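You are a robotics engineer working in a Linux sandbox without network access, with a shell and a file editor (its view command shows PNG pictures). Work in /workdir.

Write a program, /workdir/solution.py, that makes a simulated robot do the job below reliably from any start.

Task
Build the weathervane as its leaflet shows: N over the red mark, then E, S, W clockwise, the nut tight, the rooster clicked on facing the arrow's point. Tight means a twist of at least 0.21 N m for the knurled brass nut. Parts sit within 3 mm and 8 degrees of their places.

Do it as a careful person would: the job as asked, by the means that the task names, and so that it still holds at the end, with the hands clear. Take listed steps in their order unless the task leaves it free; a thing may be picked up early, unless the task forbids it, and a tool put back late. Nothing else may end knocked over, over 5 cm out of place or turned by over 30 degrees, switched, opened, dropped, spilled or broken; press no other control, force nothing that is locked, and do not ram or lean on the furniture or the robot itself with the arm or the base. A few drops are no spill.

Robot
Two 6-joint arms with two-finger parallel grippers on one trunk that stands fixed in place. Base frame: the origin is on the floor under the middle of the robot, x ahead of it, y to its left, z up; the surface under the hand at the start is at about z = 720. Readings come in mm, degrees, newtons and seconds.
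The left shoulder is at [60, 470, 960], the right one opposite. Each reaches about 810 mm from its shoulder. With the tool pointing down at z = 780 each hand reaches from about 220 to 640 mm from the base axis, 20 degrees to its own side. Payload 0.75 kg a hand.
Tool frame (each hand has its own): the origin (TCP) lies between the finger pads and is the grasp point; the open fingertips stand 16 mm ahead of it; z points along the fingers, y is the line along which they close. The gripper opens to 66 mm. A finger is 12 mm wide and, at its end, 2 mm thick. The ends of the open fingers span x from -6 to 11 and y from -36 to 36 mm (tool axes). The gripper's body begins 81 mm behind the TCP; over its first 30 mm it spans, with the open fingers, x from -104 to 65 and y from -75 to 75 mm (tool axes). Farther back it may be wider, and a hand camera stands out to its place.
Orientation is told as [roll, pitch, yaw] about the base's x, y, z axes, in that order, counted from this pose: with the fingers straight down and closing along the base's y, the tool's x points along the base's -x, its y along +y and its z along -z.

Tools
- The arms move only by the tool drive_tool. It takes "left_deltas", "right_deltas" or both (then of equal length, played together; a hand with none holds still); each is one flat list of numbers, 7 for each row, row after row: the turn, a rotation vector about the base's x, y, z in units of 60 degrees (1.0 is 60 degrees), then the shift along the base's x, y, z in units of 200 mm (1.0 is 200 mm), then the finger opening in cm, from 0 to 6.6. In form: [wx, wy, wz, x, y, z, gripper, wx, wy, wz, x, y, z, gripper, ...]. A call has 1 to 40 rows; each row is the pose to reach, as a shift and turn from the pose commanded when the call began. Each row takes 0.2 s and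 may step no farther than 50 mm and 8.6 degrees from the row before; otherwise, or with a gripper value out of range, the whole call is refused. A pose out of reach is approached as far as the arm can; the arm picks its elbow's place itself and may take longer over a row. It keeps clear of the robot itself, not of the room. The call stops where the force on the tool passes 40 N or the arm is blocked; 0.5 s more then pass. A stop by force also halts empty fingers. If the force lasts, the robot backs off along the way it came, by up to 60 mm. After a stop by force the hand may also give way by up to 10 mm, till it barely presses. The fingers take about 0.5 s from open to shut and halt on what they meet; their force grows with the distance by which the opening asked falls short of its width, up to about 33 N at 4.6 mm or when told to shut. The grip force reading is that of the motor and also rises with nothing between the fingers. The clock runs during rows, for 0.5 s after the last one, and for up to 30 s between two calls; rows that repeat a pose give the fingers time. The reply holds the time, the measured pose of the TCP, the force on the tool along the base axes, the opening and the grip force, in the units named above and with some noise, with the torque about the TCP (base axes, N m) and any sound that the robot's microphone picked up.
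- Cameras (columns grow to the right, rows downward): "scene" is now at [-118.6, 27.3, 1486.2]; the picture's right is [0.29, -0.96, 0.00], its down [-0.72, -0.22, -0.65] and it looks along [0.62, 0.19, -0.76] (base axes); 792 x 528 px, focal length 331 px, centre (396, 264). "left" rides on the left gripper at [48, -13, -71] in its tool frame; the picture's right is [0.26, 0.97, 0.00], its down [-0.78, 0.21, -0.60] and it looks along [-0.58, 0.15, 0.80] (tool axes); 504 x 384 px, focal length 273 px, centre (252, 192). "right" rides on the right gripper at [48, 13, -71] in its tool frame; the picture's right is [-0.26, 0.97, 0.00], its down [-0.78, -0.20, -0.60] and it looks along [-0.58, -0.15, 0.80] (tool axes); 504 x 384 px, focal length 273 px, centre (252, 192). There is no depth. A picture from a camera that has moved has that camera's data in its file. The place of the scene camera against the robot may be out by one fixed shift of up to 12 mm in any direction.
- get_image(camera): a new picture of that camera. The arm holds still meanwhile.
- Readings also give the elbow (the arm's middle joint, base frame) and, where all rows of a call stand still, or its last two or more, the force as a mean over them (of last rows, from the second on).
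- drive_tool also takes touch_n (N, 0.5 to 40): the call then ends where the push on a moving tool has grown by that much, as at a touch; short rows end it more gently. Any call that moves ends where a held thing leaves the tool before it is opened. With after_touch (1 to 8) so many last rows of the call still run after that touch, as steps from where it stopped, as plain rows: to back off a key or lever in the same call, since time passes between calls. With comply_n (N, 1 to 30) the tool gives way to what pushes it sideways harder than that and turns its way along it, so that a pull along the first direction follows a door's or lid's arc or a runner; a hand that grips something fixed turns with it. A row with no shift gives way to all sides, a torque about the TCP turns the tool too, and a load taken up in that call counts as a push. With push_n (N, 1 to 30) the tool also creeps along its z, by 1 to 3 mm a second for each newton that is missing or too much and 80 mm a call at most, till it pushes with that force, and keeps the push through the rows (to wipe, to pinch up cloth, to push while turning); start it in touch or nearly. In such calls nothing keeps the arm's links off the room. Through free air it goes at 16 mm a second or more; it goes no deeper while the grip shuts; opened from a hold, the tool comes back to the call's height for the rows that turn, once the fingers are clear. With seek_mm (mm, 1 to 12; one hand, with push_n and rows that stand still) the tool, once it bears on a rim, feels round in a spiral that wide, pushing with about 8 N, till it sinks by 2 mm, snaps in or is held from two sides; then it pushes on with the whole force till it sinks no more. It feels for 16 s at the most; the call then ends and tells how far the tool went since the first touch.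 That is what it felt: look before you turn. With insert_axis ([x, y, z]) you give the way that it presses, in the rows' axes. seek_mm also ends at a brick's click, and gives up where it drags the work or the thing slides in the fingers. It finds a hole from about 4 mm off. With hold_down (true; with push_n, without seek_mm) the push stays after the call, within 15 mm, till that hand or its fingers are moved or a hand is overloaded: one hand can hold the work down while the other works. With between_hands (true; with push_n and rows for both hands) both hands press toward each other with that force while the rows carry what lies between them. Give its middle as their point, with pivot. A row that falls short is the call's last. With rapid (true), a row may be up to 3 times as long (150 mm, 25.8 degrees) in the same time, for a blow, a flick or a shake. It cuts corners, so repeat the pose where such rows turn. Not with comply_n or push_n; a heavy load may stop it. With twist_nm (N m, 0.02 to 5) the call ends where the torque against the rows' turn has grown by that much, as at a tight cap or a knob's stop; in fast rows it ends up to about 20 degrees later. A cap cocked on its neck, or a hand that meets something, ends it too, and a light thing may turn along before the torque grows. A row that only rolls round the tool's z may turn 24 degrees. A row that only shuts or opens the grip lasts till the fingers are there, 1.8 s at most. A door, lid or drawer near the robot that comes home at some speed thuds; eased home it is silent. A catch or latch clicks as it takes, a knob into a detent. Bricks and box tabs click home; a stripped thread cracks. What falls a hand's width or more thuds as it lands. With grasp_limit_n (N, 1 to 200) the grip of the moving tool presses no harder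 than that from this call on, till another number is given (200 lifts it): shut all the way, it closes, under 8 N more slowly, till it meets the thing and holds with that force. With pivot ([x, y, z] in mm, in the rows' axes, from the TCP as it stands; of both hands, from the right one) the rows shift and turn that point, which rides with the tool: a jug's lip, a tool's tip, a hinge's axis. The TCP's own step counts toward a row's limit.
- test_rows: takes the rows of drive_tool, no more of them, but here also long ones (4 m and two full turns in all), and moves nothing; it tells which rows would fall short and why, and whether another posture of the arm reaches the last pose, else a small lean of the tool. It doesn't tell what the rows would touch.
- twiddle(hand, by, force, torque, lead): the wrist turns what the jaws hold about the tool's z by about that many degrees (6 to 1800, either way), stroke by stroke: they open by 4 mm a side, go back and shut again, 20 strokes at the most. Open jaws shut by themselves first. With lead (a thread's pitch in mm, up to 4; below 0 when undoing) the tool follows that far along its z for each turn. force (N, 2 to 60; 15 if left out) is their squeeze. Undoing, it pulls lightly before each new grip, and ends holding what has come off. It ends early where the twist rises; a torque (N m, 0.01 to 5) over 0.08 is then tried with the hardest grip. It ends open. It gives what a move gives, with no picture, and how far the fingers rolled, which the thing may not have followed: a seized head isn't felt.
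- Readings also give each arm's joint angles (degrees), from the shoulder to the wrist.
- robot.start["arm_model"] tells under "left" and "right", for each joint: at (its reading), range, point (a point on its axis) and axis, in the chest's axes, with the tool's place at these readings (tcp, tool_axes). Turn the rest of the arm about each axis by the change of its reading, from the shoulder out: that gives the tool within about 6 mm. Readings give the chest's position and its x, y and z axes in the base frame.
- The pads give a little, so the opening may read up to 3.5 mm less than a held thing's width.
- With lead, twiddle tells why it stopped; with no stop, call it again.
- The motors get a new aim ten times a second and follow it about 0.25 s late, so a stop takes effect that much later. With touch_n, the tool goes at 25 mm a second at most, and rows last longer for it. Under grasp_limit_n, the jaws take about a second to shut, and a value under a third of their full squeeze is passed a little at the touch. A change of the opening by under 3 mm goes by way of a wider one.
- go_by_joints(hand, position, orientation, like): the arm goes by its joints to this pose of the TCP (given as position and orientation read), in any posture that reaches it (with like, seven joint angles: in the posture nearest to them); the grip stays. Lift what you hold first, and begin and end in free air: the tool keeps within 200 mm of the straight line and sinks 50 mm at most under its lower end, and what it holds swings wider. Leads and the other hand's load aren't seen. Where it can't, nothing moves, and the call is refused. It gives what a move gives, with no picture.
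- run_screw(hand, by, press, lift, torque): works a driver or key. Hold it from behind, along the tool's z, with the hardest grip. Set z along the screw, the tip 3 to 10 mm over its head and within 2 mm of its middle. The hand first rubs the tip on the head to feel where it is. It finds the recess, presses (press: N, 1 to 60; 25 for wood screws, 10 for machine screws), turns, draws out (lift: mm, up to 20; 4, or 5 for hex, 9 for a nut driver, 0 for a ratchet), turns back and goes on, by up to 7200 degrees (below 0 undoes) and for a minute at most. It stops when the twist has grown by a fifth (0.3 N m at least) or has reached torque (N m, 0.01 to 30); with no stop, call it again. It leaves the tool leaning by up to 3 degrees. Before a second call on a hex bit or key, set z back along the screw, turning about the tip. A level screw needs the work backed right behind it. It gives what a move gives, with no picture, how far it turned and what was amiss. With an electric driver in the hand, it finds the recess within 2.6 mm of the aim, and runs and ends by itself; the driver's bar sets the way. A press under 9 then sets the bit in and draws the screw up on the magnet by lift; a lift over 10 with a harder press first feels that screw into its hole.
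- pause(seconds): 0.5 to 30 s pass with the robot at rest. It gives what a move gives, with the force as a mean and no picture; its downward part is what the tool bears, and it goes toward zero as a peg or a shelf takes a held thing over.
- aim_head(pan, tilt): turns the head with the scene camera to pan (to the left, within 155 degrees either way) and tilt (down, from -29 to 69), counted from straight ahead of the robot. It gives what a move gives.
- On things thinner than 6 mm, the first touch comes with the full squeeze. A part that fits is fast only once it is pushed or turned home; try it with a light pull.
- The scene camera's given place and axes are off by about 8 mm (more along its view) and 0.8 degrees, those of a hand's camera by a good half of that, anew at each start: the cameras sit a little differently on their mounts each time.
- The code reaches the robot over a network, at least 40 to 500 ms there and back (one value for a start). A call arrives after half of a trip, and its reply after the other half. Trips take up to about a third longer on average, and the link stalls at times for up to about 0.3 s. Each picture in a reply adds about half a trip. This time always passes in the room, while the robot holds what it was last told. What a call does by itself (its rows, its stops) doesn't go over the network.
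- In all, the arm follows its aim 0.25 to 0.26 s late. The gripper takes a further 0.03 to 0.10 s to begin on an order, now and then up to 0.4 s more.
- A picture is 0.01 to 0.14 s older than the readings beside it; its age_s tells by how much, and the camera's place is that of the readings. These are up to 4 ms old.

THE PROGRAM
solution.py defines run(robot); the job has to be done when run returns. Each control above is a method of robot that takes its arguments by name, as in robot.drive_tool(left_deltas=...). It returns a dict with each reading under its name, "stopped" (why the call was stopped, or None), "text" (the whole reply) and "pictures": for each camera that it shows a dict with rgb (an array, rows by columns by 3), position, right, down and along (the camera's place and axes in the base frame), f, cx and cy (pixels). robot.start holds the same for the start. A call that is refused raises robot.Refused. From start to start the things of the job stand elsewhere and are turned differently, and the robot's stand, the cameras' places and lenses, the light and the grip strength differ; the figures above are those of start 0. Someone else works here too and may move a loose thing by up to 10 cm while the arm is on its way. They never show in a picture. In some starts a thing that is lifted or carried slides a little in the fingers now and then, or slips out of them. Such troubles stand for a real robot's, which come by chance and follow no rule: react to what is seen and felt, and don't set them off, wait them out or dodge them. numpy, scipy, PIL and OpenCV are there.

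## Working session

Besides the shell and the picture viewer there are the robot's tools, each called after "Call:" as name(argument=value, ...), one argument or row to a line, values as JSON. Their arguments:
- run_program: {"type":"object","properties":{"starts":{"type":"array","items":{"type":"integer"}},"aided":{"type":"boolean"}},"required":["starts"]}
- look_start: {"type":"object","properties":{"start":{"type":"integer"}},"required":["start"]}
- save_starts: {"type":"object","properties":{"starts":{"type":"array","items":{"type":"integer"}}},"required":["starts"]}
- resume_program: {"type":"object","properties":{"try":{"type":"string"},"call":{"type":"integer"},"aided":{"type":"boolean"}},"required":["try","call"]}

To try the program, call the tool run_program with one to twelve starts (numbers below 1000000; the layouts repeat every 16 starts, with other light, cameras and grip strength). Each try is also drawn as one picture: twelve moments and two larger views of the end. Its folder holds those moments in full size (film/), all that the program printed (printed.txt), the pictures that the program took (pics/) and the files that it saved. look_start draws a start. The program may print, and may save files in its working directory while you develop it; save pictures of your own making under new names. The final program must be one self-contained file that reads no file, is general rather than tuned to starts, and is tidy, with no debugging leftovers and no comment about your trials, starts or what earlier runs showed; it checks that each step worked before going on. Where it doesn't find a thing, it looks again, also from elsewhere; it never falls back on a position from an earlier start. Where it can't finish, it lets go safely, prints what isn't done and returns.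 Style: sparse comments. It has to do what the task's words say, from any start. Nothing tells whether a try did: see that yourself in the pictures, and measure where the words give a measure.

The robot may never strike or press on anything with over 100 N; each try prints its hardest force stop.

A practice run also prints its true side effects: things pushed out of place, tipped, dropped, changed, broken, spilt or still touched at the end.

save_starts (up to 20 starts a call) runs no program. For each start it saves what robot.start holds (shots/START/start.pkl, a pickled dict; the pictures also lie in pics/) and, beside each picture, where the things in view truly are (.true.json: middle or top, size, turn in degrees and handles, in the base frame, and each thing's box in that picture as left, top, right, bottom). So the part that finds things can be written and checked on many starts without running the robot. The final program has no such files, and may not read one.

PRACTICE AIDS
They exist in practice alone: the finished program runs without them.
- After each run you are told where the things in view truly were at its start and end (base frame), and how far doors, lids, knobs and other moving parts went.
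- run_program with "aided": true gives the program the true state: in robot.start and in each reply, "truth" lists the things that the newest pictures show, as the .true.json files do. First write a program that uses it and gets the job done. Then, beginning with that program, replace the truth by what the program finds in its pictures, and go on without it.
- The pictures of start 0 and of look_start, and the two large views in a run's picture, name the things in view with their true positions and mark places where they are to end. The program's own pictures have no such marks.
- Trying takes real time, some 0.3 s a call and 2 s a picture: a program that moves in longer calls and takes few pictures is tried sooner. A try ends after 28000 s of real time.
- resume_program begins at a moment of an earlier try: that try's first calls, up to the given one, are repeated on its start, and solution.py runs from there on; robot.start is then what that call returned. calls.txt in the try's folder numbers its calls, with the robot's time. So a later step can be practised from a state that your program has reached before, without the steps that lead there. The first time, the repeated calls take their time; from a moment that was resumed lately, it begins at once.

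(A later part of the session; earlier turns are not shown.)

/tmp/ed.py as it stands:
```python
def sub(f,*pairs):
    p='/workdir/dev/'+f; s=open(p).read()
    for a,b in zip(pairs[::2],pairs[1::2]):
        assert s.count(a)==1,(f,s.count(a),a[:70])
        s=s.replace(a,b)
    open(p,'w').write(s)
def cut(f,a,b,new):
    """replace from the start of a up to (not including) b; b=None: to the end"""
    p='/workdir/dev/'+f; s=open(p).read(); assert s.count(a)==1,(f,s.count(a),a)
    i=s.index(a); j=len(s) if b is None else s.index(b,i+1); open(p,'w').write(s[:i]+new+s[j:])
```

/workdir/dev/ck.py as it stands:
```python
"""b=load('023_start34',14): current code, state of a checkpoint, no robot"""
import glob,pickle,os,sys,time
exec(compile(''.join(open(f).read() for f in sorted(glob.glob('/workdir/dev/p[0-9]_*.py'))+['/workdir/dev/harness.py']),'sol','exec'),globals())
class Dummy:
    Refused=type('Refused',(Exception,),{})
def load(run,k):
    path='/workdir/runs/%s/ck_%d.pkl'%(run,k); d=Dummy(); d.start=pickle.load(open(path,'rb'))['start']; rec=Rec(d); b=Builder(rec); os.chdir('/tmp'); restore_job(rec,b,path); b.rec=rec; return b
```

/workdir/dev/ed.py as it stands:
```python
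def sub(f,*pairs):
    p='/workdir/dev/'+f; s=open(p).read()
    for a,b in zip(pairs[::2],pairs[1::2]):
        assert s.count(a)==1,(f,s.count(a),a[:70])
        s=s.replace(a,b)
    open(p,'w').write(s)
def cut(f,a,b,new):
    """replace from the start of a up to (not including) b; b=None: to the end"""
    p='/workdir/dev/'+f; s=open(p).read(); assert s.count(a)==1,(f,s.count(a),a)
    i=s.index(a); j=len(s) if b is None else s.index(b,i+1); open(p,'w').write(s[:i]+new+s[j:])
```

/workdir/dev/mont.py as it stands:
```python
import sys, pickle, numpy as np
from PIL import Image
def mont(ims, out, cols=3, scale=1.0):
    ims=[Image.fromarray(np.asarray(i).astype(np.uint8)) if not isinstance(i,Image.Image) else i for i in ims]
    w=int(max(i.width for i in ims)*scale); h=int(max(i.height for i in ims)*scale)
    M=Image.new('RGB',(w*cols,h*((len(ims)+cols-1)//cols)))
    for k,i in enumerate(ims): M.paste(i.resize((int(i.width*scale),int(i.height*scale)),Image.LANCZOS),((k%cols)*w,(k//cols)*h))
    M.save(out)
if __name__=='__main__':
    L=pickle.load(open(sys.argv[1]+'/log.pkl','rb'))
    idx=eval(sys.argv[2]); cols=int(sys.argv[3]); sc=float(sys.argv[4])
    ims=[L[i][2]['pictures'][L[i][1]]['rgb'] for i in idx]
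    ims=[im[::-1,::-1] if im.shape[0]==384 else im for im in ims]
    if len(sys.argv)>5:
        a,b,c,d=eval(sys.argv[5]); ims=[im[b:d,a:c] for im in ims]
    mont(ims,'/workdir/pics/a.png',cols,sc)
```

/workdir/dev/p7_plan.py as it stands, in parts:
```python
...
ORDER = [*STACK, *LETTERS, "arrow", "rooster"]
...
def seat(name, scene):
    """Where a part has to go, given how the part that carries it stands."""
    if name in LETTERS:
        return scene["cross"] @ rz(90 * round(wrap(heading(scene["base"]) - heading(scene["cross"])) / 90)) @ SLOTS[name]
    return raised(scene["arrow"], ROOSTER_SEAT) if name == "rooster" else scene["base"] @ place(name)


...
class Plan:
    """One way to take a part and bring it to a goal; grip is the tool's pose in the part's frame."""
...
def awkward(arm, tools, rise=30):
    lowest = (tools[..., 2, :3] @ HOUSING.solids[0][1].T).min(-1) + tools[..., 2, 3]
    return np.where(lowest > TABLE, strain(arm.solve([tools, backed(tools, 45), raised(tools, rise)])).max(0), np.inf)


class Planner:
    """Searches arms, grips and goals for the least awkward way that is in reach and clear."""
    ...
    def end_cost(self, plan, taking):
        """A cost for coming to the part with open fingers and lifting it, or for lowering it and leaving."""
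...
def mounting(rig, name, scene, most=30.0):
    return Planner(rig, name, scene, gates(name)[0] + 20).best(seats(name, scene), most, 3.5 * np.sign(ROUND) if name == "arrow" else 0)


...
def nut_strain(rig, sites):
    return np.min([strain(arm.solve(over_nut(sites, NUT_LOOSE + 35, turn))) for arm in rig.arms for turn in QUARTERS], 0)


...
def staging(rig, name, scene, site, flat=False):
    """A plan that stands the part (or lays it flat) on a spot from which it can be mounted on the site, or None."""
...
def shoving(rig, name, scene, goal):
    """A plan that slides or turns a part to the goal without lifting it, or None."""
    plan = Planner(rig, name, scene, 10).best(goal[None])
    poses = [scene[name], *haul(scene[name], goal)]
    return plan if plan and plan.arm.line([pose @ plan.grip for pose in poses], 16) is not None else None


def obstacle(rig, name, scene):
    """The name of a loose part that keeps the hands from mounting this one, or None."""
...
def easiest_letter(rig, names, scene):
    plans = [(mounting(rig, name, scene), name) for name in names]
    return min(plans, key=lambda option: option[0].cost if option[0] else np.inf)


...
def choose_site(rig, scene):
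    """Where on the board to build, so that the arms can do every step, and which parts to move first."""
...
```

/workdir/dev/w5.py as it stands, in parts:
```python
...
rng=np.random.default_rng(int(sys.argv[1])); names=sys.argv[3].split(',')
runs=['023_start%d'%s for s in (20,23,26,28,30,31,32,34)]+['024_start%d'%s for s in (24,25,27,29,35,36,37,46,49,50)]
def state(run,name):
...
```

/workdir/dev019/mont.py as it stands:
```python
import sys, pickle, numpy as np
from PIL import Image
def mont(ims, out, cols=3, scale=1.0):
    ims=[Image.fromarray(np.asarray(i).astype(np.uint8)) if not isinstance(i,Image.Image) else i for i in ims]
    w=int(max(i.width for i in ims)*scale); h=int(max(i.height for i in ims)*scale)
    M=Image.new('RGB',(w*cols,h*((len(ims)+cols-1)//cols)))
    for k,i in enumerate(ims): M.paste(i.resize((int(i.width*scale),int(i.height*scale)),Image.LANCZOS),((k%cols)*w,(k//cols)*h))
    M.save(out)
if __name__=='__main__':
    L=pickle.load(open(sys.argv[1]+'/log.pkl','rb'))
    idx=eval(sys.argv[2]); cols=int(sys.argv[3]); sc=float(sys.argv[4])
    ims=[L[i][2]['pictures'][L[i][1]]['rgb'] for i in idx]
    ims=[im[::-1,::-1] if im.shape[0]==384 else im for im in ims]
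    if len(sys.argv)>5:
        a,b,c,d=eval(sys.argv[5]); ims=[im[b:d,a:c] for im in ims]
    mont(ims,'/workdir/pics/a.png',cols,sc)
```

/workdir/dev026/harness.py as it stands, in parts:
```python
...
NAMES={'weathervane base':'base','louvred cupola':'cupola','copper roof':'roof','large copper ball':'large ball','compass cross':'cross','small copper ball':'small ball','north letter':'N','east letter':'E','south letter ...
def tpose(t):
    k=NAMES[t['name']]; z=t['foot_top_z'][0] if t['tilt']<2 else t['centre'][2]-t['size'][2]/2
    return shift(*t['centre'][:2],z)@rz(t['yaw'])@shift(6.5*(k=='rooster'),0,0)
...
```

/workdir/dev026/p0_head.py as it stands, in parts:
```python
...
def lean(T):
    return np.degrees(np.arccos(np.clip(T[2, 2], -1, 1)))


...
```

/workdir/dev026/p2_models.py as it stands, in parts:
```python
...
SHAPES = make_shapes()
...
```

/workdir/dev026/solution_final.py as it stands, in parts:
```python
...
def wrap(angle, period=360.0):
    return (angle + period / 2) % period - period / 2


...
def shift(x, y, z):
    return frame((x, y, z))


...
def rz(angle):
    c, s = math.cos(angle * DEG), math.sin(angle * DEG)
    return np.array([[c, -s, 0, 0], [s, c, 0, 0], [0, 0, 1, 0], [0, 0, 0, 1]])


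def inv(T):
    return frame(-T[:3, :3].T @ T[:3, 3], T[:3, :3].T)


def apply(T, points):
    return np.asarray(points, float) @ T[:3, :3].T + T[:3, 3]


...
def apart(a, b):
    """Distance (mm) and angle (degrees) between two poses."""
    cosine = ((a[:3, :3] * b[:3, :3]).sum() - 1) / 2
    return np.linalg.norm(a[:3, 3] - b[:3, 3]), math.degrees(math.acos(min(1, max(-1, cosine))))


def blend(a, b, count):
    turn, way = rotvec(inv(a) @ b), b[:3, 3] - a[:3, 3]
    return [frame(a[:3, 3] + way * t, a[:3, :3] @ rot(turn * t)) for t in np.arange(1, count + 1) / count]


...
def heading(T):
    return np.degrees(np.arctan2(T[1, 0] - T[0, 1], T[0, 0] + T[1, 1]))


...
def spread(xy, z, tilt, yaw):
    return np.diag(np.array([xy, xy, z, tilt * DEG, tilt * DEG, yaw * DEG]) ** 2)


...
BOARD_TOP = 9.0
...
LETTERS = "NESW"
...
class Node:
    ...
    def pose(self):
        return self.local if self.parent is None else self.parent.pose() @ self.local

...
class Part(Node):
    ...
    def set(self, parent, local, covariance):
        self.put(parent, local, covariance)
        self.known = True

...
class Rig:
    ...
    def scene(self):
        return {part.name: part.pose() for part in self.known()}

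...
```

```bash
cd /workdir/dev; cat > x2.py <<'E'
from ck import *
import json
L=[]
for s in range(16):
    T={}
    for f in glob.glob('/workdir/shots/%d/**/*.true.json'%s,recursive=True):
        J=json.load(open(f)); J=J if isinstance(J,list) else next(v for v in J.values() if isinstance(v,list))
        for t in J:
            if t['name'] in NAMES: T[NAMES[t['name']]]=t
    L.append({k:tpose(t) for k,t in T.items()})
    print(s,' '.join('%s(%.0f %.0f)'%(k[:3],*L[-1][k][:2,3]) for k in ['base','cupola','roof','large ball','small ball','nut','arrow']), 'min gap', ' '.join('%s %.0f'%(k[:3],min(cKDTree(apply(L[-1][o],SHAPES[o].points)[:,:2]).query(apply(L[-1][k],SHAPES[k].points)[:,:2])[0].min() for o in L[-1] if o not in (k,'board'))) for k in ['cupola','roof','large ball','small ball','nut','arrow']))
pickle.dump(L,open('/workdir/dev/layouts.pkl','wb'))
E
python3 x2.py; cat p2_models.py | grep -n "UNSEEN\|CLUTTER\|TRUNK_PLATE\|TABLE_TOP\|VANE_SPACE\|HOLDERS"
```

```text
0 bas(490 10) cup(555 114) roo(555 253) lar(504 182) sma(267 -187) nut(351 -69) arr(519 -204) min gap cup 19 roo 21 lar 21 sma 40 nut 32 arr 49
1 bas(488 11) cup(544 114) roo(502 231) lar(283 -11) sma(369 -72) nut(410 -249) arr(523 -149) min gap cup 13 roo 24 lar 74 sma 19 nut 38 arr 9
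2 bas(451 165) cup(350 450) roo(305 331) lar(515 -131) sma(541 326) nut(353 -10) arr(589 77) min gap cup 42 roo 22 lar 23 sma 107 nut 53 arr 9
3 bas(490 61) cup(358 13) roo(497 278) lar(370 85) sma(534 -30) nut(463 -179) arr(370 -257) min gap cup 17 roo 21 lar 17 sma 22 nut 20 arr 56
4 bas(478 106) cup(306 117) roo(536 311) lar(363 44) sma(259 -15) nut(265 40) arr(422 -76) min gap cup 36 roo 44 lar 32 sma 28 nut 28 arr 26
5 bas(486 16) cup(505 137) roo(589 258) lar(494 237) sma(313 -50) nut(414 -245) arr(523 -143) min gap cup 36 roo 42 lar 42 sma 38 nut 40 arr 9
6 bas(488 133) cup(503 253) roo(584 368) lar(264 48) sma(378 180) nut(279 -72) arr(529 -26) min gap cup 34 roo 63 lar 52 sma 29 nut 33 arr 10
7 bas(490 10) cup(507 219) roo(604 239) lar(537 107) sma(266 -248) nut(452 -283) arr(531 -177) min gap cup 19 roo 19 lar 22 sma 57 nut 72 arr 36
8 bas(481 12) cup(498 132) roo(555 237) lar(572 135) sma(495 -95) nut(356 26) arr(290 -130) min gap cup 28 roo 41 lar 28 sma 26 nut 54 arr 16
9 bas(540 160) cup(585 283) roo(555 380) lar(331 -99) sma(306 131) nut(379 197) arr(575 0) min gap cup 33 roo 23 lar 42 sma 72 nut 52 arr 9
10 bas(449 124) cup(410 240) roo(384 360) lar(420 -123) sma(574 96) nut(363 -23) arr(510 -83) min gap cup 26 roo 47 lar 43 sma 37 nut 68 arr 19
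11 bas(482 -5) cup(502 115) roo(497 215) lar(607 257) sma(578 168) nut(393 -48) arr(517 -165) min gap cup 35 roo 23 lar 56 sma 33 nut 18 arr 9
12 bas(445 177) cup(375 276) roo(346 366) lar(508 296) sma(384 22) nut(519 -148) arr(583 89) min gap cup 21 roo 21 lar 54 sma 38 nut 54 arr 9
13 bas(481 141) cup(410 240) roo(368 334) lar(425 -95) sma(379 1) nut(493 28) arr(619 53) min gap cup 33 roo 33 lar 19 sma 75 nut 21 arr 9
14 bas(436 84) cup(410 240) roo(402 405) lar(463 -135) sma(607 -132) nut(399 -45) arr(619 53) min gap cup 38 roo 77 lar 21 sma 56 nut 34 arr 46
15 bas(445 177) cup(375 305) roo(301 343) lar(390 -62) sma(553 -115) nut(310 129) arr(583 88) min gap cup 15 roo 15 lar 21 sma 59 nut 18 arr 10
9:HOLDERS = [(130, -97), (200, -97), (130, -35), (200, -35)]
35:        "board": Shape([box(540, 280, 0, BOARD_TOP)] + [box(27.9, 15.8, BOARD_TOP, 21, x, y) for x, y in HOLDERS], step=3),
90:TABLE_TOP = Shape([box(3000, 3000, 0, TABLE)], step=1000)
91:TRUNK_PLATE = Shape([box(400, 1400, 600, 835, -25)], step=200)
92:CLUTTER = Shape([box(2400, 600, 0, 330, 0, 620), box(600, 1200, 0, 700, -760, 720)], step=400)
93:UNSEEN = Shape([box(760, 560, 0, 105, 0, 40)], step=400)
94:VANE_SPACE = Shape([lathe((95, 0), (95, 235), (45, 300), n=12)], step=400)
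```

```bash
cd /workdir/dev; cat > x3.py <<'E'
"""whole-job planning on made-up layouts: x3.py SEED N"""
from ck import *
L=pickle.load(open('/workdir/dev/layouts.pkl','rb'))
runs=['023_start%d'%s for s in (19,20,21,23,26,28,30,31,32,33,34,38)]+['024_start%d'%s for s in (24,25,27,29,35,36,37,39,42,46,49,50)]
def layout(rng,b):
    z=b.rig.parts['board'].pose()[2,3]; B=L[rng.integers(16)]['board'].copy(); B[2,3]=z; B=shift(*rng.normal(size=2)*(8,20),0)@B@rz(rng.normal()*2)
    on=lambda x,y,t=0:B@shift(x,y,BOARD_TOP)@rz(t)
    sc={'board':B,'cross':on(-170,-50),'rooster':B@inv(L[0]['board'])@L[0]['rooster']}
    for n in LETTERS: sc[n]=B@inv(L[0]['board'])@L[0][n]
    for n in ['rooster',*LETTERS]: sc[n][2,3]=z+BOARD_TOP
    def free(n,T):
        P=apply(T,SHAPES[n].points[::3])[:,:2]
        return all(cKDTree(apply(p,SHAPES[o].points[::3])[:,:2]).query(P)[0].min()>(8 if n=='arrow' else 15) and np.linalg.norm((T-p)[:2,3])>(75 if o=='base' else 40) for o,p in sc.items() if o!='board')
    def world(x,y,t):
        over=(np.abs(apply(inv(B),(x,y,0))[:2])-(270,140)).max(); return shift(x,y,z+BOARD_TOP*(over<0))@rz(t)
    u=rng.uniform
    draws={'base':lambda:on(0,70) if u()<.7 else on(u(-15,15),u(-10,70),rng.choice([-1,1])*u(70,95)),
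      'arrow':lambda:on(160,105) if u()<.6 else world(u(290,540),u(-260,-60),heading(B)+rng.choice([0,90,180])+u(-12,12)),
      'roof':lambda:on(-220,85) if u()<.3 else world(*on(u(-250,-195),u(110,205))[:2,3],u(0,360)),
      'cupola':lambda:on(-120,90) if u()<.4 else world(u(300,590),u(0,450),u(0,360))}
    for n in ('large ball','small ball','nut'): draws[n]=lambda:world(u(260,610),u(-285,330),u(0,360))
    for n,d in draws.items():
        for _ in range(300):
            T=d()
            if free(n,T): sc[n]=T; break
        else: return layout(rng,b)
    return sc
def chain(rig,name,sc):
    out=[]
    for k in range(5):
        plan,site=mounting(rig,name,sc),sc['base']
        if plan and (k or plan.cost<12 or name in LETTERS): sc[name]=plan.goal; return out,plan
        s=staging(rig,name,sc,site); who=name
        if not s and plan: continue
        s=s or staging(rig,name,sc,site,True)
        if not s:
            who=obstacle(rig,name,sc); s=who and staging(rig,who,sc,site)
        if not s: return out,None
        out.append('>'+who[:3]); sc[who]=s.goal
    return out,None
def turn(rig,name,sc,goal):
    for _ in range(4):
        if apart(sc[name],goal)[0]<12 and abs(wrap(heading(goal)-heading(sc[name])))<4: return True
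        plan=next(filter(None,(shoving(rig,name,sc,p) for p in blend(sc[name],goal,4)[::-1])),None)
        if not plan: return False
        sc[name]=plan.goal
def put(rig,sc):
    rig.parts['block'].known=False
    for n,T in sc.items(): rig.parts[n].set(None,T,spread(.1,.1,.1,.1))
def job(b,sc):
    rig=b.rig; sc=dict(sc); put(rig,sc); out=[]; t=time.time()
    site,relays=choose_site(rig,sc); out.append('site %.0f/%.0f %.0fs'%(*apart(site,sc['base']),time.time()-t))
    for n in relays:
        s=staging(rig,n,sc,site); out.append('>'+n[:3]+'!'*(not s))
        if s: sc[n]=s.goal
    if not turn(rig,'base',sc,site): out.append('NOSHOVE')
    left=list(ORDER)
    while left:
        n=easiest_letter(rig,[m for m in left if m in LETTERS],sc)[1] if left[0] in LETTERS else left[0]
        o,plan=chain(rig,n,sc); out+=o
        if not plan: return False,out+['NO '+n]
        out.append('%s%.0f'%(n[:3],plan.cost)); left.remove(n); rig.parts[n].built=True
        if n=='nut':
            s=nut_strain(rig,sc['base']); out.append('t%.1f'%s)
            if s==np.inf: return False,out
        if n=='arrow' and not turn(rig,n,sc,seat(n,sc)): return False,out+['NO point']
    return True,out
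def case(seed):
    rng=np.random.default_rng(seed); b=load(runs[rng.integers(len(runs))],1); return b,layout(rng,b)
if __name__=='__main__':
  for seed in (eval(sys.argv[1])):
    b,sc=case(seed); t=time.time(); ok,out=job(b,sc)
    print('ok  ' if ok else 'FAIL',seed,'B(%.0f %.0f %.0f)'%(*sc['board'][:2,3],heading(sc['board'])),' '.join(out),'%.0fs'%(time.time()-t),flush=True)
E
export OMP_NUM_THREADS=1 OPENBLAS_NUM_THREADS=1
(timeout 1700 python3 x3.py "range(0,60,2)" > /tmp/x3a.txt 2>&1 &); (timeout 1700 python3 x3.py "range(1,60,2)" > /tmp/x3b.txt 2>&1 &); sleep 420; cat /tmp/x3a.txt /tmp/x3b.txt
```

```text
FAIL 0 B(430 105 -45) site 94/45 361s >cro >cup >roo cup2 roo1 lar0 cro-0 sma-1 NO nut 412s
ok   1 B(418 17 -92) site 130/15 24s >sma cup2 roo0 lar0 cro-1 sma-1 nut0 t0.0 W-0 N-0 E0 S3 arr0 roo-0 30s
ok   3 B(398 19 -91) site 130/15 20s cup3 roo0 lar0 cro-1 sma-0 nut-1 t0.0 N-0 W-0 E-0 S1 arr-0 roo-0 24s
ok   5 B(385 122 -44) site 90/15 26s >roo cup3 roo7 lar0 >roo cro1 sma1 nut1 t0.0 N-0 E0 S1 W1 arr-0 roo-0 40s
ok   7 B(433 87 -47) site 151/15 34s >sma cup3 roo1 lar0 cro-1 sma-1 nut0 t0.0 N1 S2 E3 W7 arr-0 roo0 44s
ok   9 B(433 59 -44) site 179/60 20s >cro >cup cup2 roo0 lar0 cro-0 sma-0 nut0 t0.0 N-1 S1 W1 E3 arr0 roo1 26s
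ok   11 B(412 140 -46) site 81/15 33s >cup >arr cup2 roo2 lar0 cro0 sma-1 nut-1 t0.0 W-1 N-0 S1 E9 arr-1 roo-0 42s
```

```bash
sleep 560; cat /tmp/x3a.txt /tmp/x3b.txt | awk 'length($0)>0' | sort -k2 -n | tail -n +1 | cut -c1-170
```

```text
FAIL 0 B(430 105 -45) site 94/45 361s >cro >cup >roo cup2 roo1 lar0 cro-0 sma-1 NO nut 412s
ok   1 B(418 17 -92) site 130/15 24s >sma cup2 roo0 lar0 cro-1 sma-1 nut0 t0.0 W-0 N-0 E0 S3 arr0 roo-0 30s
ok   2 B(416 102 -95) site 81/15 51s >lar >sma cup2 roo1 lar0 cro-1 sma-1 nut-0 t0.0 N-1 W-1 S-1 E-0 arr11 roo0 71s
ok   3 B(398 19 -91) site 130/15 20s cup3 roo0 lar0 cro-1 sma-0 nut-1 t0.0 N-0 W-0 E-0 S1 arr-0 roo-0 24s
ok   4 B(395 160 -44) site 151/0 15s cup3 roo2 lar-0 cro1 sma0 nut-1 t0.0 E-0 S-0 W1 N2 arr-0 roo-0 19s
ok   5 B(385 122 -44) site 90/15 26s >roo cup3 roo7 lar0 >roo cro1 sma1 nut1 t0.0 N-0 E0 S1 W1 arr-0 roo-0 40s
ok   6 B(425 -41 -89) site 92/0 32s >nut >arr cup1 roo0 lar4 cro0 sma-0 nut1 t0.0 E-0 S-0 N0 W0 arr1 roo-1 49s
ok   7 B(433 87 -47) site 151/15 34s >sma cup3 roo1 lar0 cro-1 sma-1 nut0 t0.0 N1 S2 E3 W7 arr-0 roo0 44s
FAIL 8 B(405 -11 -90) site 34/15 113s cup1 roo0 lar0 cro0 NO small ball 146s
ok   9 B(433 59 -44) site 179/60 20s >cro >cup cup2 roo0 lar0 cro-0 sma-0 nut0 t0.0 N-1 S1 W1 E3 arr0 roo1 26s
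ok   10 B(390 111 -44) site 151/0 30s cup2 roo1 lar0 cro0 sma-0 nut0 t0.0 N1 W1 E3 S7 arr2 roo-0 33s
ok   11 B(412 140 -46) site 81/15 33s >cup >arr cup2 roo2 lar0 cro0 sma-1 nut-1 t0.0 W-1 N-0 S1 E9 arr-1 roo-0 42s
ok   12 B(428 125 -89) site 150/0 16s cup2 roo0 lar0 cro-1 sma8 nut1 t0.0 S-1 W-0 E0 N2 arr3 roo-0 19s
FAIL 13 B(406 111 -45) site 151/0 276s >sma NO cupola 283s
ok   14 B(423 61 -51) site 151/0 20s >lar cup2 roo1 lar0 cro-1 sma-1 nut-0 t0.0 W-0 S-0 N-0 E2 arr4 roo3 27s
ok   15 B(418 -34 -92) site 151/15 18s >nut cup1 roo0 lar0 cro-0 sma5 nut-1 t0.0 W-1 E-0 S-0 N-0 arr-0 roo-1 24s
FAIL 16 B(475 181 -88) site 151/15 155s >sma >cup cup2 roo0 lar0 cro-1 sma-1 >W >W >W >W >W NO nut 178s
ok   17 B(434 81 -48) site 151/15 30s cup2 roo1 lar0 cro-1 sma-0 nut0 t0.0 N0 S1 E3 W3 arr3 roo0 33s
ok   18 B(409 143 -90) site 124/0 17s >nut cup2 roo0 lar0 cro-1 sma-1 nut-1 t0.0 W-1 S-1 E-0 N-0 arr4 roo-0 22s
ok   19 B(426 138 -89) site 54/45 42s >cup >lar cup2 roo0 lar0 cro-1 sma2 nut-1 t0.0 N-1 W-1 S-1 E-0 arr5 roo1 57s
ok   20 B(430 138 -89) site 151/15 9s cup2 roo0 lar1 cro-1 sma1 nut2 t0.0 W-1 S-1 E-0 N-0 arr3 roo-0 11s
ok   21 B(408 91 -42) site 50/30 33s cup5 roo2 lar3 cro-0 sma-1 nut3 t0.0 W-0 N-0 E6 >S S-0 arr5 roo4 36s
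ok   23 B(414 -6 -95) site 130/15 9s cup2 roo0 lar0 cro-1 sma-0 nut-1 t0.1 N-0 W-0 E0 S0 arr-0 roo-0 11s
ok   25 B(401 105 -50) site 151/0 18s cup2 roo1 lar0 cro0 sma-0 nut0 t0.0 S2 E3 N3 W3 arr2 roo-0 23s
ok   27 B(418 14 -92) site 52/30 14s >sma cup4 roo0 lar8 cro-1 sma-0 nut1 t0.0 E-0 N0 W1 S2 arr3 roo1 23s
ok   29 B(420 7 -90) site 132/15 20s cup3 roo0 lar5 cro-0 sma-0 nut-0 t0.0 E-0 W-0 N0 S1 arr-0 roo-0 24s
ok   31 B(433 104 -47) site 155/0 28s >cro cup6 roo1 lar0 cro-0 sma5 nut1 t0.0 N-1 W1 E3 S10 arr3 roo0 32s
ok   33 B(415 22 -90) site 151/0 33s >sma cup1 roo0 lar0 cro-1 sma-1 nut-0 t0.0 W-0 E0 N2 S3 arr-0 roo-0 38s
ok   35 B(422 39 -88) site 92/15 7s cup3 roo0 lar1 cro-1 sma0 nut-1 t0.0 N-0 W0 E5 S9 arr3 roo1 9s
ok   37 B(408 -31 -89) site 151/15 9s >cup >sma cup1 roo0 lar0 cro-1 sma-1 nut-1 t0.0 W-1 S-1 E-0 N-0 arr-0 roo-1 13s
ok   39 B(413 14 -91) site 132/15 11s >sma cup2 roo0 lar6 cro-1 sma-1 nut-1 t0.1 E-0 W-0 N-0 S2 arr-0 roo-0 14s
ok   41 B(398 127 -44) site 107/60 10s >cro cup6 roo2 lar7 cro-0 sma-0 nut1 t0.0 N-1 W-1 S1 E3 arr-0 roo-0 13s
FAIL 43 B(436 80 -47) site 164/0 115s >cro NO cupola 117s
ok   45 B(465 163 -88) site 81/0 20s >cup >arr cup2 roo0 lar9 cro-1 sma9 nut-0 t0.0 N-1 W-1 S-1 E-0 arr6 roo1 25s
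```

```bash
cd /workdir/dev; sleep 200; cat /tmp/x3a.txt /tmp/x3b.txt | sort -k2 -n | awk '$2>21 && $2%2==0 || $2>45' | cut -c1-170; cat > x4.py <<'E'
from x3 import *
from PIL import Image, ImageDraw
import mont
def draw(sc,title):
    im=Image.new('RGB',(800,480),'white'); d=ImageDraw.Draw(im); px=lambda P:[(480-p[1],680-p[0]) for p in P]
    for n,T in sc.items():
        for s in SHAPES[n].solids:
            P=apply(T,s.reshape(-1,3))[:,:2]; h=cv2.convexHull(P.astype(np.float32))[:,0]; d.polygon(px(h),outline='gray' if n=='board' else 'black')
        d.text(px([T[:2,3]])[0],n[:3],fill='red')
    d.text((5,5),title,fill='blue'); return im
if __name__=='__main__':
  ims=[]
  for a in sys.argv[1:]:
    seed,name=a.split(':'); b,sc=case(int(seed)); put(b.rig,sc); ims.append(draw(sc,a)); p=Planner(b.rig,name,sc)
    c=[p.costs+awkward(arm,p.start@p.grips) for arm in b.rig.arms]
    print(a,sc[name][:3,3],'dist',[int(np.linalg.norm((sc[name]-arm.origin)[:2,3])) for arm in b.rig.arms],'reach',[(int((x<np.inf).sum()),x.min().round(1)) for x in c],
      'clear',[sum(p.end_cost(Plan(arm,p.grips[k],p.widths[k],None),True)<np.inf for k in np.flatnonzero(x<np.inf)) for arm,x in zip(b.rig.arms,c)])
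  mont.mont(ims,'/workdir/pics/a.png',2,.8)
E
python3 x4.py 0:nut "8:small ball" 13:cupola 16:nut 43:cupola
```

```text
ok   22 B(406 -10 -90) site 151/0 11s >lar cup5 roo0 lar0 cro-1 sma-0 nut-1 t0.0 W-0 E-0 N0 S2 arr-0 roo-0 16s
ok   24 B(419 -7 -89) site 150/15 12s >sma cup5 roo0 lar0 cro-1 sma-1 nut-0 t0.0 E-0 W-0 S1 N1 arr-0 roo-1 16s
ok   26 B(396 33 -87) site 101/30 8s cup1 roo0 lar0 cro-1 sma-1 nut-1 t0.0 E-0 N0 W2 S2 arr3 roo0 12s
ok   28 B(432 87 -46) site 180/15 60s >cro >cup cup1 roo2 lar0 cro-0 sma1 nut-1 t0.0 N-1 W-0 E3 S5 arr3 roo0 68s
ok   30 B(428 38 -88) site 57/45 7s cup2 roo1 lar0 cro-1 sma-0 nut0 t0.0 N1 E2 W2 S4 arr4 roo2 10s
ok   32 B(407 115 -44) site 41/30 34s >cup >nut cup1 roo2 lar0 cro-0 sma-0 nut-1 t0.0 W-0 N-0 S5 E8 arr8 roo0 42s
ok   34 B(410 61 -89) site 150/15 24s >lar >nut cup3 roo0 lar0 cro-1 sma-0 nut-0 t0.0 W-0 E1 N3 S4 arr1 roo-0 34s
ok   36 B(399 111 -45) site 151/0 10s cup2 roo1 lar0 cro0 sma-0 nut-0 t0.0 N1 W1 E3 S7 arr2 roo-0 12s
ok   47 B(413 -43 -94) site 87/15 7s cup5 roo0 lar0 cro-0 sma-1 nut-0 t0.0 S-1 W-1 E-1 N2 arr-0 roo-0 10s
ok   49 B(427 21 -92) site 92/15 22s cup2 roo0 lar6 cro-1 sma-1 nut0 t0.1 W-0 N-0 E5 S10 arr1 roo0 24s
ok   51 B(391 129 -42) site 115/30 13s >nut cup2 roo2 lar0 cro1 sma-0 nut-1 t0.0 S-0 E1 W2 N12 arr0 roo-0 17s
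ok   53 B(414 28 -92) site 151/0 25s cup3 roo4 lar0 cro-1 sma-0 nut2 t0.0 W-0 E1 N3 S4 arr-0 roo-0 28s
ok   55 B(407 86 -42) site 155/15 32s >cro >lar cup8 roo4 lar0 cro0 sma-0 nut0 t0.0 N-1 W-0 S1 E3 arr2 roo-0 40s
ok   57 B(435 123 -42) site 61/30 73s >cup >sma cup2 roo5 lar0 cro-1 sma-1 nut-1 t0.0 W-0 N-0 S7 E8 arr6 roo1 81s
0:nut [378.3 -44.2 720.4] dist [604, 531] reach [(439, np.float64(0.1)), (874, np.float64(0.0))] clear [0, 0]
8:small ball [ 265.9 -173.3  720. ] dist [675, 361] reach [(163, np.float64(0.6)), (1026, np.float64(0.0))] clear [0, 0]
13:cupola [513.8 446.7 720.5] dist [454, 1022] reach [(86, np.float64(0.0)), (0, np.float64(inf))] clear [0, 0]
16:nut [ 488.8 -238.4  719.8] dist [828, 487] reach [(0, np.float64(inf)), (997, np.float64(0.0))] clear [0, np.int64(773)]
43:cupola [573.4 449.  719.8] dist [513, 1052] reach [(83, np.float64(0.0)), (0, np.float64(inf))] clear [0, 0]
```

View /workdir/pics/a.png

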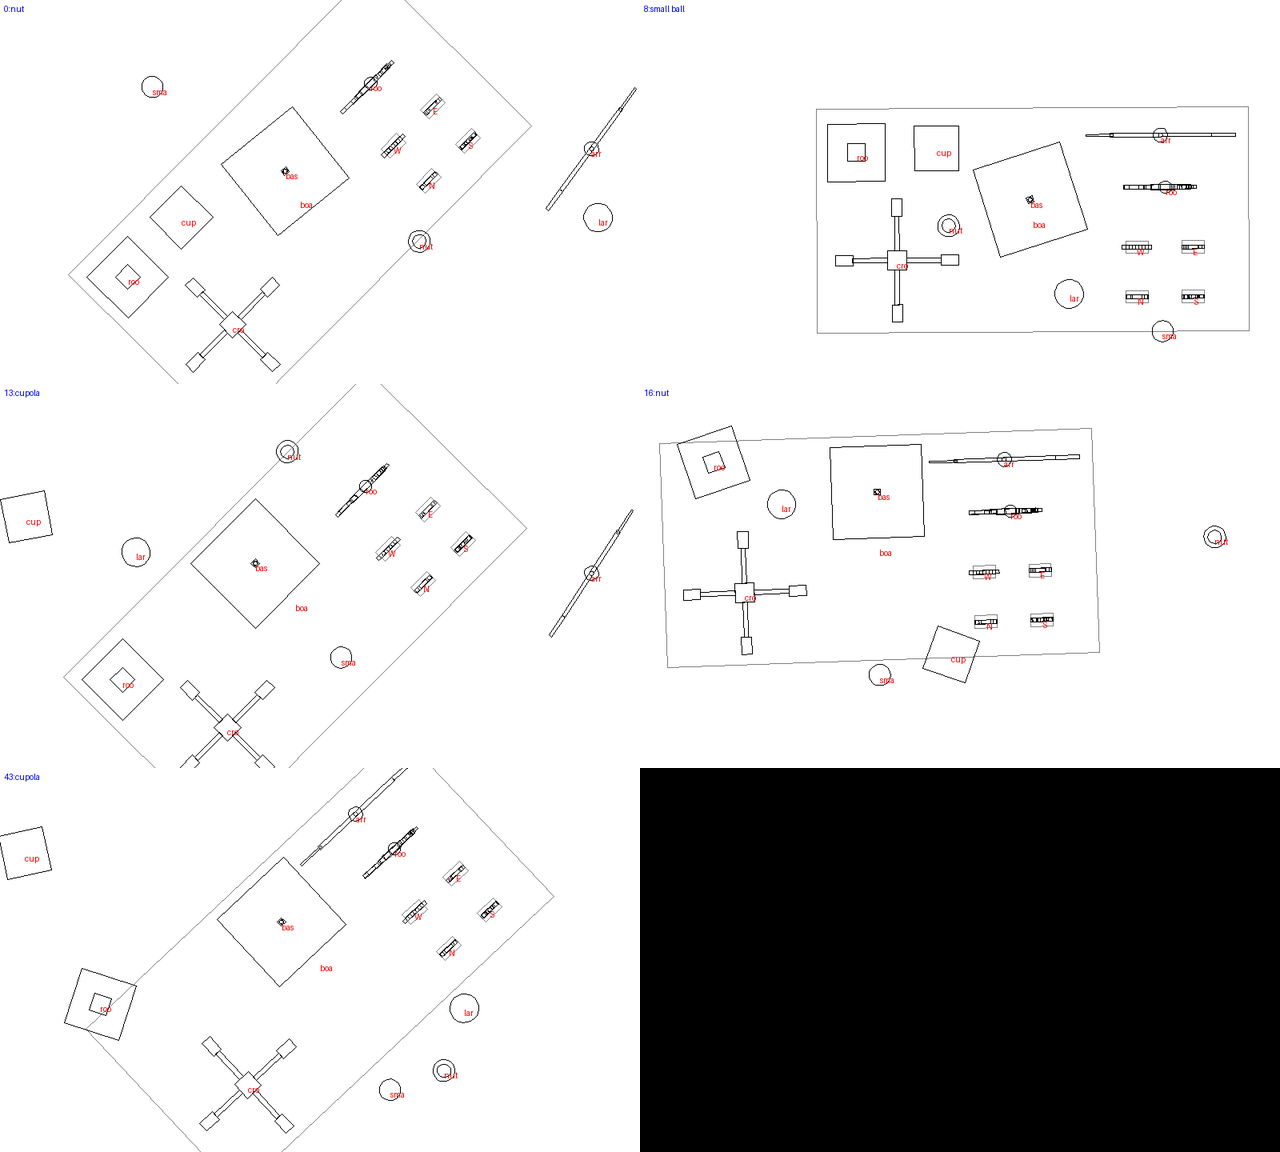

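```bash
cd /workdir/dev; pkill -f x3.py; python3 - <<'E'
from ed import *
sub('x3.py',"""        over=(np.abs(apply(inv(B),(x,y,0))[:2])-(270,140)).max(); return shift(x,y,z+BOARD_TOP*(over<0))@rz(t)""",
"""        over=(np.abs(apply(inv(B),(x,y,0))[:2])-(270,140)).max(); return shift(x,y,z+BOARD_TOP*(over<30))@rz(t)""",
"""            if free(n,T): sc[n]=T; break""","""            x,y,_=(inv(B)@T)[:3,3]
            if -285<x<315 and -168<y<255 and free(n,T): sc[n]=T; break""")
E
export OMP_NUM_THREADS=1 OPENBLAS_NUM_THREADS=1
(timeout 3400 python3 x3.py "range(100,200)" > /tmp/x3a.txt 2>&1 &); sed -n 1,100p p2_models.py
```

```text
# ---------------------------------------------------------------- the kit, the gripper

TABLE = 720.0
BOARD_TOP = 9.0
ROD_TOP, LEDGE = 205.0, 165.8
SLOT_RADIUS = 66.1
HOLDERS = [(130, -97), (200, -97), (130, -35), (200, -35)]
LETTERS = "NESW"


def ball(radius, height, hole):
    a = np.linspace(-1, 1, 7) * np.arcsin(height / 2 / radius)
    return Shape([lathe(*zip(radius * np.cos(a), height / 2 + radius * np.sin(a)))],
                 [(ring(hole, height), UP), (ring(hole, 0), -UP)])


def letter(*lines, overlap=0.0):
    solids = [box(12, 4.7, 0, 13.3), box(27.8, 4.7, 13.3, 16.7)]
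    for line in lines:
        for a, b in zip(np.array(line[:-1], float), np.array(line[1:], float)):
            solids.append(stroke(a - overlap * unit(b - a), b + overlap * unit(b - a), 4.7, 4.7))
    return Shape(solids, step=1.0)


def holed(solids, hole, height):
    return Shape(solids, [(hole + (0, 0, height), UP), (hole, -UP)])


def make_shapes():
    square = rect(9.2, 9.2, 0)
    quarters = [rz(90 * k) for k in range(4)]
    shapes = {
        "board": Shape([box(540, 280, 0, BOARD_TOP)] + [box(27.9, 15.8, BOARD_TOP, 21, x, y) for x, y in HOLDERS], step=3),
        "base": Shape([[rect(112, 112, 0), rect(114.2, 114.2, 1.2), rect(114.2, 114.2, 18.8), rect(112, 112, 20)], box(7.7, 7.7, 20, LEDGE),
                       lathe((2.85, LEDGE), (2.85, 180), n=12), lathe((2.4, 180), (2.4, 203), (0.9, ROD_TOP), n=12)],
                      [(np.array([(-26.2, -31.7, 20), (26.2, -31.7, 20), (0, -53.9, 20)]), UP)], 2.0),
        "block": Shape([box(78, 61, 0, 41)], [(ring(4, 41, 12), UP)]),
        "cupola": holed([box(55.8, 55.8, 0, 52)], square, 52),
        "roof": holed([[rect(72, 72, 0), rect(72, 72, 2.9), rect(21.8, 21.8, 21.2)], box(21.8, 21.8, 21.2, 34)], square, 34),
        "large ball": ball(17.9, 28, 5.65),
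        "small ball": ball(13.3, 20, 5.65),
        "nut": holed([lathe((8.5, 0), (8.5, 4), n=12), lathe((13.7, 4), (13.7, 14))], ring(3.1, 0, 12), 14),
        "cross": Shape([box(23.6, 23.6, 0, 16)]
                       + [apply(q, s) for q in quarters for s in (box(43.8, 5.6, 0.3, 5.5, 33.6), box(21.4, 13.3, 0.4, 15.6, SLOT_RADIUS))],
                       [(square + (0, 0, 16), UP), (square, -UP)] + [(apply(q, rect(13.1, 5.9, 15.6, SLOT_RADIUS)), UP) for q in quarters]),
        "N": letter([(-11.05, 16), (-11.05, 50)], [(11.05, 16), (11.05, 50)], [(-11.1, 48.8), (11.1, 18.5)]),
        "E": letter([(-9.8, 16), (-9.8, 50.3)], [(-9.8, 48), (11.4, 48)], [(-9.8, 33.2), (7.4, 33.2)], [(-9.8, 18.3), (11.4, 18.3)]),
        "S": letter([(10.7, 43.9), (4.3, 48.1), (-4.5, 48.1), (-10.2, 43.4), (-9.8, 37.6), (-4, 34.4), (5.2, 32.8), (10.4, 29),
                     (10.7, 23.2), (5, 19.2), (-3.9, 19.1), (-10, 23.2)], overlap=0.8),
        "W": letter([(-16.3, 49.6), (-8, 17.8), (0, 41.6), (8, 17.8), (16.3, 49.6)]),
        "arrow": Shape([lathe((8.85, 0), (8.85, 22.5)), lathe((2.6, 22.5), (2.6, 32), (1, 34), n=12), box(127, 4.7, 16.2, 21.1, 0.8),
                        plate([(64.3, 6.1), (93.9, 18.7), (64.3, 31.3)], 4.6)]
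                       + [plate([(-93.6, 18.7 + s), (-85, 18.7), (-59.1, 18.7), (-69, 18.7 + s)], 2.6) for s in (-12.7, 12.7)]),
        "rooster": Shape([lathe((7.85, 0), (7.85, 15), (4.3, 19.5), n=16), plate([(-4.2, 19.5), (4.2, 19.5), (6.2, 32), (-6.2, 32)], 5.9),
                          plate(oval(0, 45.3, 51.7, 33.3), 5.9), plate(oval(-3, 46.2, 29.7, 15.6), 6.7),
                          plate([(10, 57), (18.4, 79), (28.7, 76), (28.7, 58.5), (24.6, 42)], 5.9),
                          plate(oval(24.8, 80.7, 13.9, 13.9, 12), 5.9), plate(oval(31.9, 71.4, 5.5, 11, 10), 4.6),
                          plate([(30, 83.3), (39, 80.3), (30, 78.5)], 4)]
                         + [plate(oval(23.8 + 6.25 * i, 90.6 - 2 * abs(i), 6.2, 11.7, 10), 4.6) for i in (-1, 0, 1)]
                         + [plate(feather, 4.4) for feather in (
                             [(-16.6, 57.7), (-18.8, 76.2), (-24.6, 87.3), (-32.9, 91.7), (-31.9, 76), (-28, 50)],
                             [(-36.1, 79.8), (-45.1, 79.8), (-39.8, 68), (-27, 52), (-27, 70)],
                             [(-43.1, 68.9), (-51.5, 65.9), (-44.8, 58.8), (-27, 49), (-28, 60)],
                             [(-46.5, 57.6), (-51.6, 52), (-42.9, 47.2), (-24, 45.7), (-28, 54)])]),
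    }
    return shapes


def finger_solid(side, *sections):
    return [[(a, side * inner, z), (b, side * inner, z), (b, side * outer, z), (a, side * outer, z)]
            for a, b, inner, outer, z in sections]


SHAPES = make_shapes()
UNMARKED = Shape(SHAPES["base"].solids, step=2.0)
ROD = Shape(SHAPES["base"].solids[1:], step=1.0)
TIP, KNEE = (8.9, -1.1, 0.16, 1.7, 16), (19.6, -20.2, 5.44, 25.7, -38)
WINDOWS = {side: np.array([(2.7, 1.92 * side, -2), (9.9, 5.44 * side, -38), (-10.2, 5.44 * side, -38)]) for side in (-1, 1)}
FINGERS = {side: Shape([finger_solid(side, TIP, KNEE)], step=8) for side in (-1, 1)}
KNUCKLES = {side: Shape([finger_solid(side, KNEE, (29, -29, 6.5, 32, -52)),
                         finger_solid(side, (29, -29, 6.5, 32, -52), (29, -29, 8, 38, -82))], step=8) for side in (-1, 1)}
HOUSING = Shape([box(68, 152, -125, -81), box(76, 80, -235, -125), box(78, 54, -160, -100, -69)], step=20)
CAMERA_CASE = {side: box(36, 28, -100, -62, 50, -13 * side) for side in (-1, 1)}
FINGER_SKIN = {side: np.r_[skin(FINGERS[side].solids, 3.5), skin(KNUCKLES[side].solids, 7)] for side in (-1, 1)}
BODY_SKIN = {side: skin(HOUSING.solids + [CAMERA_CASE[side]], 10) for side in (-1, 1)}
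LIMB = Shape([box(330, 70, -35, 35, 150)], step=40)
LIMB_SKIN = skin(LIMB.solids, 25)
TABLE_TOP = Shape([box(3000, 3000, 0, TABLE)], step=1000)
TRUNK_PLATE = Shape([box(400, 1400, 600, 835, -25)], step=200)
CLUTTER = Shape([box(2400, 600, 0, 330, 0, 620), box(600, 1200, 0, 700, -760, 720)], step=400)
UNSEEN = Shape([box(760, 560, 0, 105, 0, 40)], step=400)
VANE_SPACE = Shape([lathe((95, 0), (95, 235), (45, 300), n=12)], step=400)
```

```bash
cd /workdir/dev; grep -n "^def \|^class \|^    def \|^[A-Z_, ]* = " p1_geom.py | cut -c1-170; sed -n '/^class Shape/,/^def /p' p1_geom.py | head -90; ls /tmp/case_*
```

```text
5:def ring(radius, z, n=24):
10:def rect(wx, wy, z, x=0.0, y=0.0):
14:def box(wx, wy, z0, z1, x=0.0, y=0.0):
18:def lathe(*profile, n=24):
22:def plate(outline, thickness):
26:def stroke(a, b, width, thickness):
32:def oval(x, z, wx, wz, n=20):
36:def facets(rings):
53:def skin(solids, step):
64:class Shape:
67:    def __init__(self, solids, marks=(), step=1.5):
98:    def contains(self, points, margin=0.0):
105:    def gap(self, points, limit):
114:    def hides(self, eye, points, margin):
133:    def outline(self, eye):
class Shape:
    """Convex solids plus outlines drawn on them, with points sampled along all edges."""

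    def __init__(self, solids, marks=(), step=1.5):
        self.solids = [np.asarray(s, float) for s in solids]
        parts = [facets(s) for s in self.solids]
        self.planes = [p for p, _ in parts]
        self.middles = np.array([s.mean((0, 1)) for s in self.solids])
        self.radii = np.array([np.linalg.norm(s - m, axis=2).max() for s, m in zip(self.solids, self.middles)])
        self.corners = np.concatenate([s.reshape(-1, 3) for s in self.solids])
        self.low, self.high = self.corners.min(0), self.corners.max(0)
        self.middle, self.radius = (self.low + self.high) / 2, np.linalg.norm(self.high - self.low) / 2
        groups = [e for _, e in parts]
        for line, normal in marks:
            normals = np.tile(normal, (len(line), 1))
            groups.append(np.stack([line, np.roll(line, -1, 0), normals, normals], 1))
        self.edges = np.concatenate(groups)
        a, b, n1, n2 = self.edges.transpose(1, 0, 2)
        length = np.linalg.norm(b - a, axis=1)
        count = np.maximum(1, np.round(length / step)).astype(int)
        edge = np.repeat(np.arange(len(a)), count)
        part = np.concatenate([(np.arange(c) + 0.5) / c for c in count])
        points, n1, n2 = a[edge] + part[:, None] * (b - a)[edge], n1[edge], n2[edge]
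        bend = (n1 * n2).sum(1)[:, None]
        drawn = np.repeat(np.arange(len(groups)), [len(g) for g in groups])[edge] >= len(parts)
        under1 = self.contains(points + 0.3 * unit(n1 * bend - n2) + 0.1 * n1)
        under2 = self.contains(points + 0.3 * unit(n2 * bend - n1) + 0.1 * n2)
        meets = self.contains(points + 0.15 * (n1 + n2))
        keep = (drawn | ~(under1 | under2) | (meets & ~(under1 & under2))) & (length[edge] > 0.2)
        self.edge, self.part = edge[keep], part[keep]
        self.points, self.n1, self.n2 = points[keep], n1[keep], n2[keep]
        self.along = ((b - a) / count[:, None])[self.edge]
        self.sharp = (drawn | (bend[:, 0] < 0.8))[keep]

    def contains(self, points, margin=0.0):
        inside = np.zeros(len(points), bool)
        for planes, middle, radius in zip(self.planes, self.middles, self.radii):
            near = np.flatnonzero(((points - middle) ** 2).sum(1) < (radius + margin) ** 2)
            inside[near] |= (points[near] @ planes[:, :3].T - planes[:, 3] < margin).all(1)
        return inside

    def gap(self, points, limit):
        """How far the points stay outside the shape, up to the limit."""
        points = points[((points > self.low - limit) & (points < self.high + limit)).all(1)]
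        if len(points):
            near = ((points[:, None] - self.middles) ** 2).sum(2) < (self.radii + limit) ** 2
            for k in np.flatnonzero(near.any(0)):
                limit = min(limit, (points[near[:, k]] @ self.planes[k][:, :3].T - self.planes[k][:, 3]).max(1).min())
        return limit

    def hides(self, eye, points, margin):
        """Which of the points lie behind a solid (grown by margin) as seen from the eye."""
        ray = points - eye
        far = np.linalg.norm(ray, axis=1)
        ray = ray / far[:, None]
        offset = self.middles - eye
        ahead = ray @ offset.T
        near = (offset ** 2).sum(1) - ahead ** 2 < (self.radii + max(margin, 0)) ** 2
        hidden = np.zeros(len(points), bool)
        for k in np.flatnonzero(near.any(0)):
            i = np.flatnonzero(near[:, k] & ~hidden)
            planes = self.planes[k]
            rate = ray[i] @ planes[:, :3].T
            t = (planes[:, 3] + margin - planes[:, :3] @ eye) / np.where(np.abs(rate) < 1e-9, 1e-9, rate)
            enter = np.where(rate <= -1e-9, t, 0).max(1, initial=0)
            leave = np.where(rate > -1e-9, t, np.inf).min(1)
            hidden[i] = enter < np.minimum(leave, far[i] - max(margin, 0))
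        return hidden

    def outline(self, eye):
        """Indices of the edge points that show from the eye, and which of them are contour."""
        view = eye - self.points
        front1, front2 = (view * self.n1).sum(1) > 0, (view * self.n2).sum(1) > 0
        i = np.flatnonzero((front1 != front2) | (front1 & self.sharp))
        i = i[~self.hides(eye, self.points[i], -0.12)]
        return i, (front1 != front2)[i]
/tmp/case_1_10.pkl
/tmp/case_1_13.pkl
/tmp/case_1_2.pkl
/tmp/case_1_3.pkl
/tmp/case_1_4.pkl
/tmp/case_1_5.pkl
/tmp/case_1_8.pkl
/tmp/case_2_0.pkl
/tmp/case_2_12.pkl
/tmp/case_2_16.pkl
/tmp/case_2_17.pkl
/tmp/case_2_19.pkl
/tmp/case_2_2.pkl
/tmp/case_2_22.pkl
/tmp/case_2_27.pkl
/tmp/case_2_31.pkl
/tmp/case_2_32.pkl
/tmp/case_2_37.pkl
/tmp/case_2_4.pkl
/tmp/case_2_7.pkl
```

```bash
cd /workdir/dev; grep -n -A4 "^def pointing\|^def skin\|^def strain\|^def backed" p0_head.py p1_geom.py p4_belief.py | cut -d- -f3- | cut -c1-200; cat > x5.py <<'E'
from ck import *
from x4 import draw
import mont
ims=[]
for f in sorted(glob.glob('/tmp/case_*.pkl')):
    run,k,name,T=pickle.load(open(f,'rb')); b=load(run,k); sc={**b.rig.scene(),name:T}; p=Planner(b.rig,name,sc)
    c=[p.costs+awkward(arm,p.start@p.grips) for arm in b.rig.arms]
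    n=[sum(p.end_cost(Plan(arm,p.grips[k],p.widths[k],None),True)<np.inf for k in np.flatnonzero(x<np.inf)) for arm,x in zip(b.rig.arms,c)]
    print(f[10:-4],name,'l%.0f'%lean(T),T[:3,3].round(),'reach',[int((x<np.inf).sum()) for x in c],'clear',list(map(int,n)),flush=True)
    m=T[:2,3]; im=draw(sc,'').crop((480-m[1]-110,680-m[0]-110,480-m[1]+110,680-m[0]+110)).resize((300,300)); 
    from PIL import ImageDraw; ImageDraw.Draw(im).text((3,3),f[10:-4]+' '+name,fill='blue'); ims.append(im)
mont.mont(ims,'/workdir/pics/a.png',5,1)
E
OMP_NUM_THREADS=1 python3 x5.py
```

```text
p1_geom.py:53:def skin(solids, step):
    """Points all over the surfaces of boxes and wedges."""
    points = []
    for (a, b, c, d), (e, f, g, h) in np.asarray(solids, float):
        for p, q, r, s in ((a, b, c, d), (e, f, g, h), (a, b, f, e), (b, c, g, f), (c, d, h, g), (d, a, e, h)):

p4_belief.py:42:def strain(q):
    """How awkward postures are: stretched out, near the wrist's dead point or near a limit."""
    under = ((-999, -999, 45, -110, 35, -125) - q) / (1, 1, 13, 40, 12, 25)
    over = (q - (999, 999, 128, 110, 105, 125)) / (1, 1, 12, 40, 10, 25)
    allowed = ((q > LOW + RESERVE) & (q < HIGH - RESERVE)).all(-1)

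p4_belief.py:50:def pointing(bearing, tilt=0.0, roll=0.0):
    """Fingers down, then tilted toward the bearing."""
    return rz(bearing) @ ry(-tilt) @ rz(roll) @ ry(180)


p4_belief.py:55:def backed(tool, distance):
    return tool @ shift(0, 0, -distance)


def raised(pose, height):
1_10 small ball l90 [312.  33. 761.] reach [387, 159] clear [0, 0]
1_13 rooster l90 [585. -16. 736.] reach [2, 1] clear [0, 0]
1_2 nut l90 [575. 251. 742.] reach [100, 0] clear [0, 0]
1_3 E l90 [462.  65. 732.] reach [17, 8] clear [12, 8]
1_4 small ball l90 [331. -80. 742.] reach [59, 251] clear [0, 0]
1_5 nut l90 [396. 131. 743.] reach [230, 142] clear [0, 0]
1_8 nut l90 [256. 115. 763.] reach [357, 139] clear [0, 0]
2_0 E l90 [542. -22. 732.] reach [37, 8] clear [0, 0]
2_12 roof l180 [465.  60. 763.] reach [0, 0] clear [0, 0]
2_16 N l90 [524. -89. 732.] reach [14, 31] clear [0, 0]
2_17 roof l129 [457. 104. 759.] reach [0, 0] clear [0, 0]
2_19 rooster l90 [542.  52. 737.] reach [20, 0] clear [0, 0]
2_2 roof l129 [347. 463. 750.] reach [12, 0] clear [0, 0]
2_22 roof l180 [395. 165. 764.] reach [0, 0] clear [0, 0]
2_27 roof l129 [469. 114. 759.] reach [0, 0] clear [0, 0]
2_31 W l90 [549. 115. 731.] reach [13, 3] clear [0, 0]
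2_32 roof l129 [397. 467. 750.] reach [10, 0] clear [0, 0]
2_37 roof l180 [308. 306. 763.] reach [0, 0] clear [0, 0]
2_4 rooster l90 [420.  61. 737.] reach [30, 10] clear [0, 0]
2_7 roof l180 [494. 138. 763.] reach [0, 0] clear [0, 0]
```

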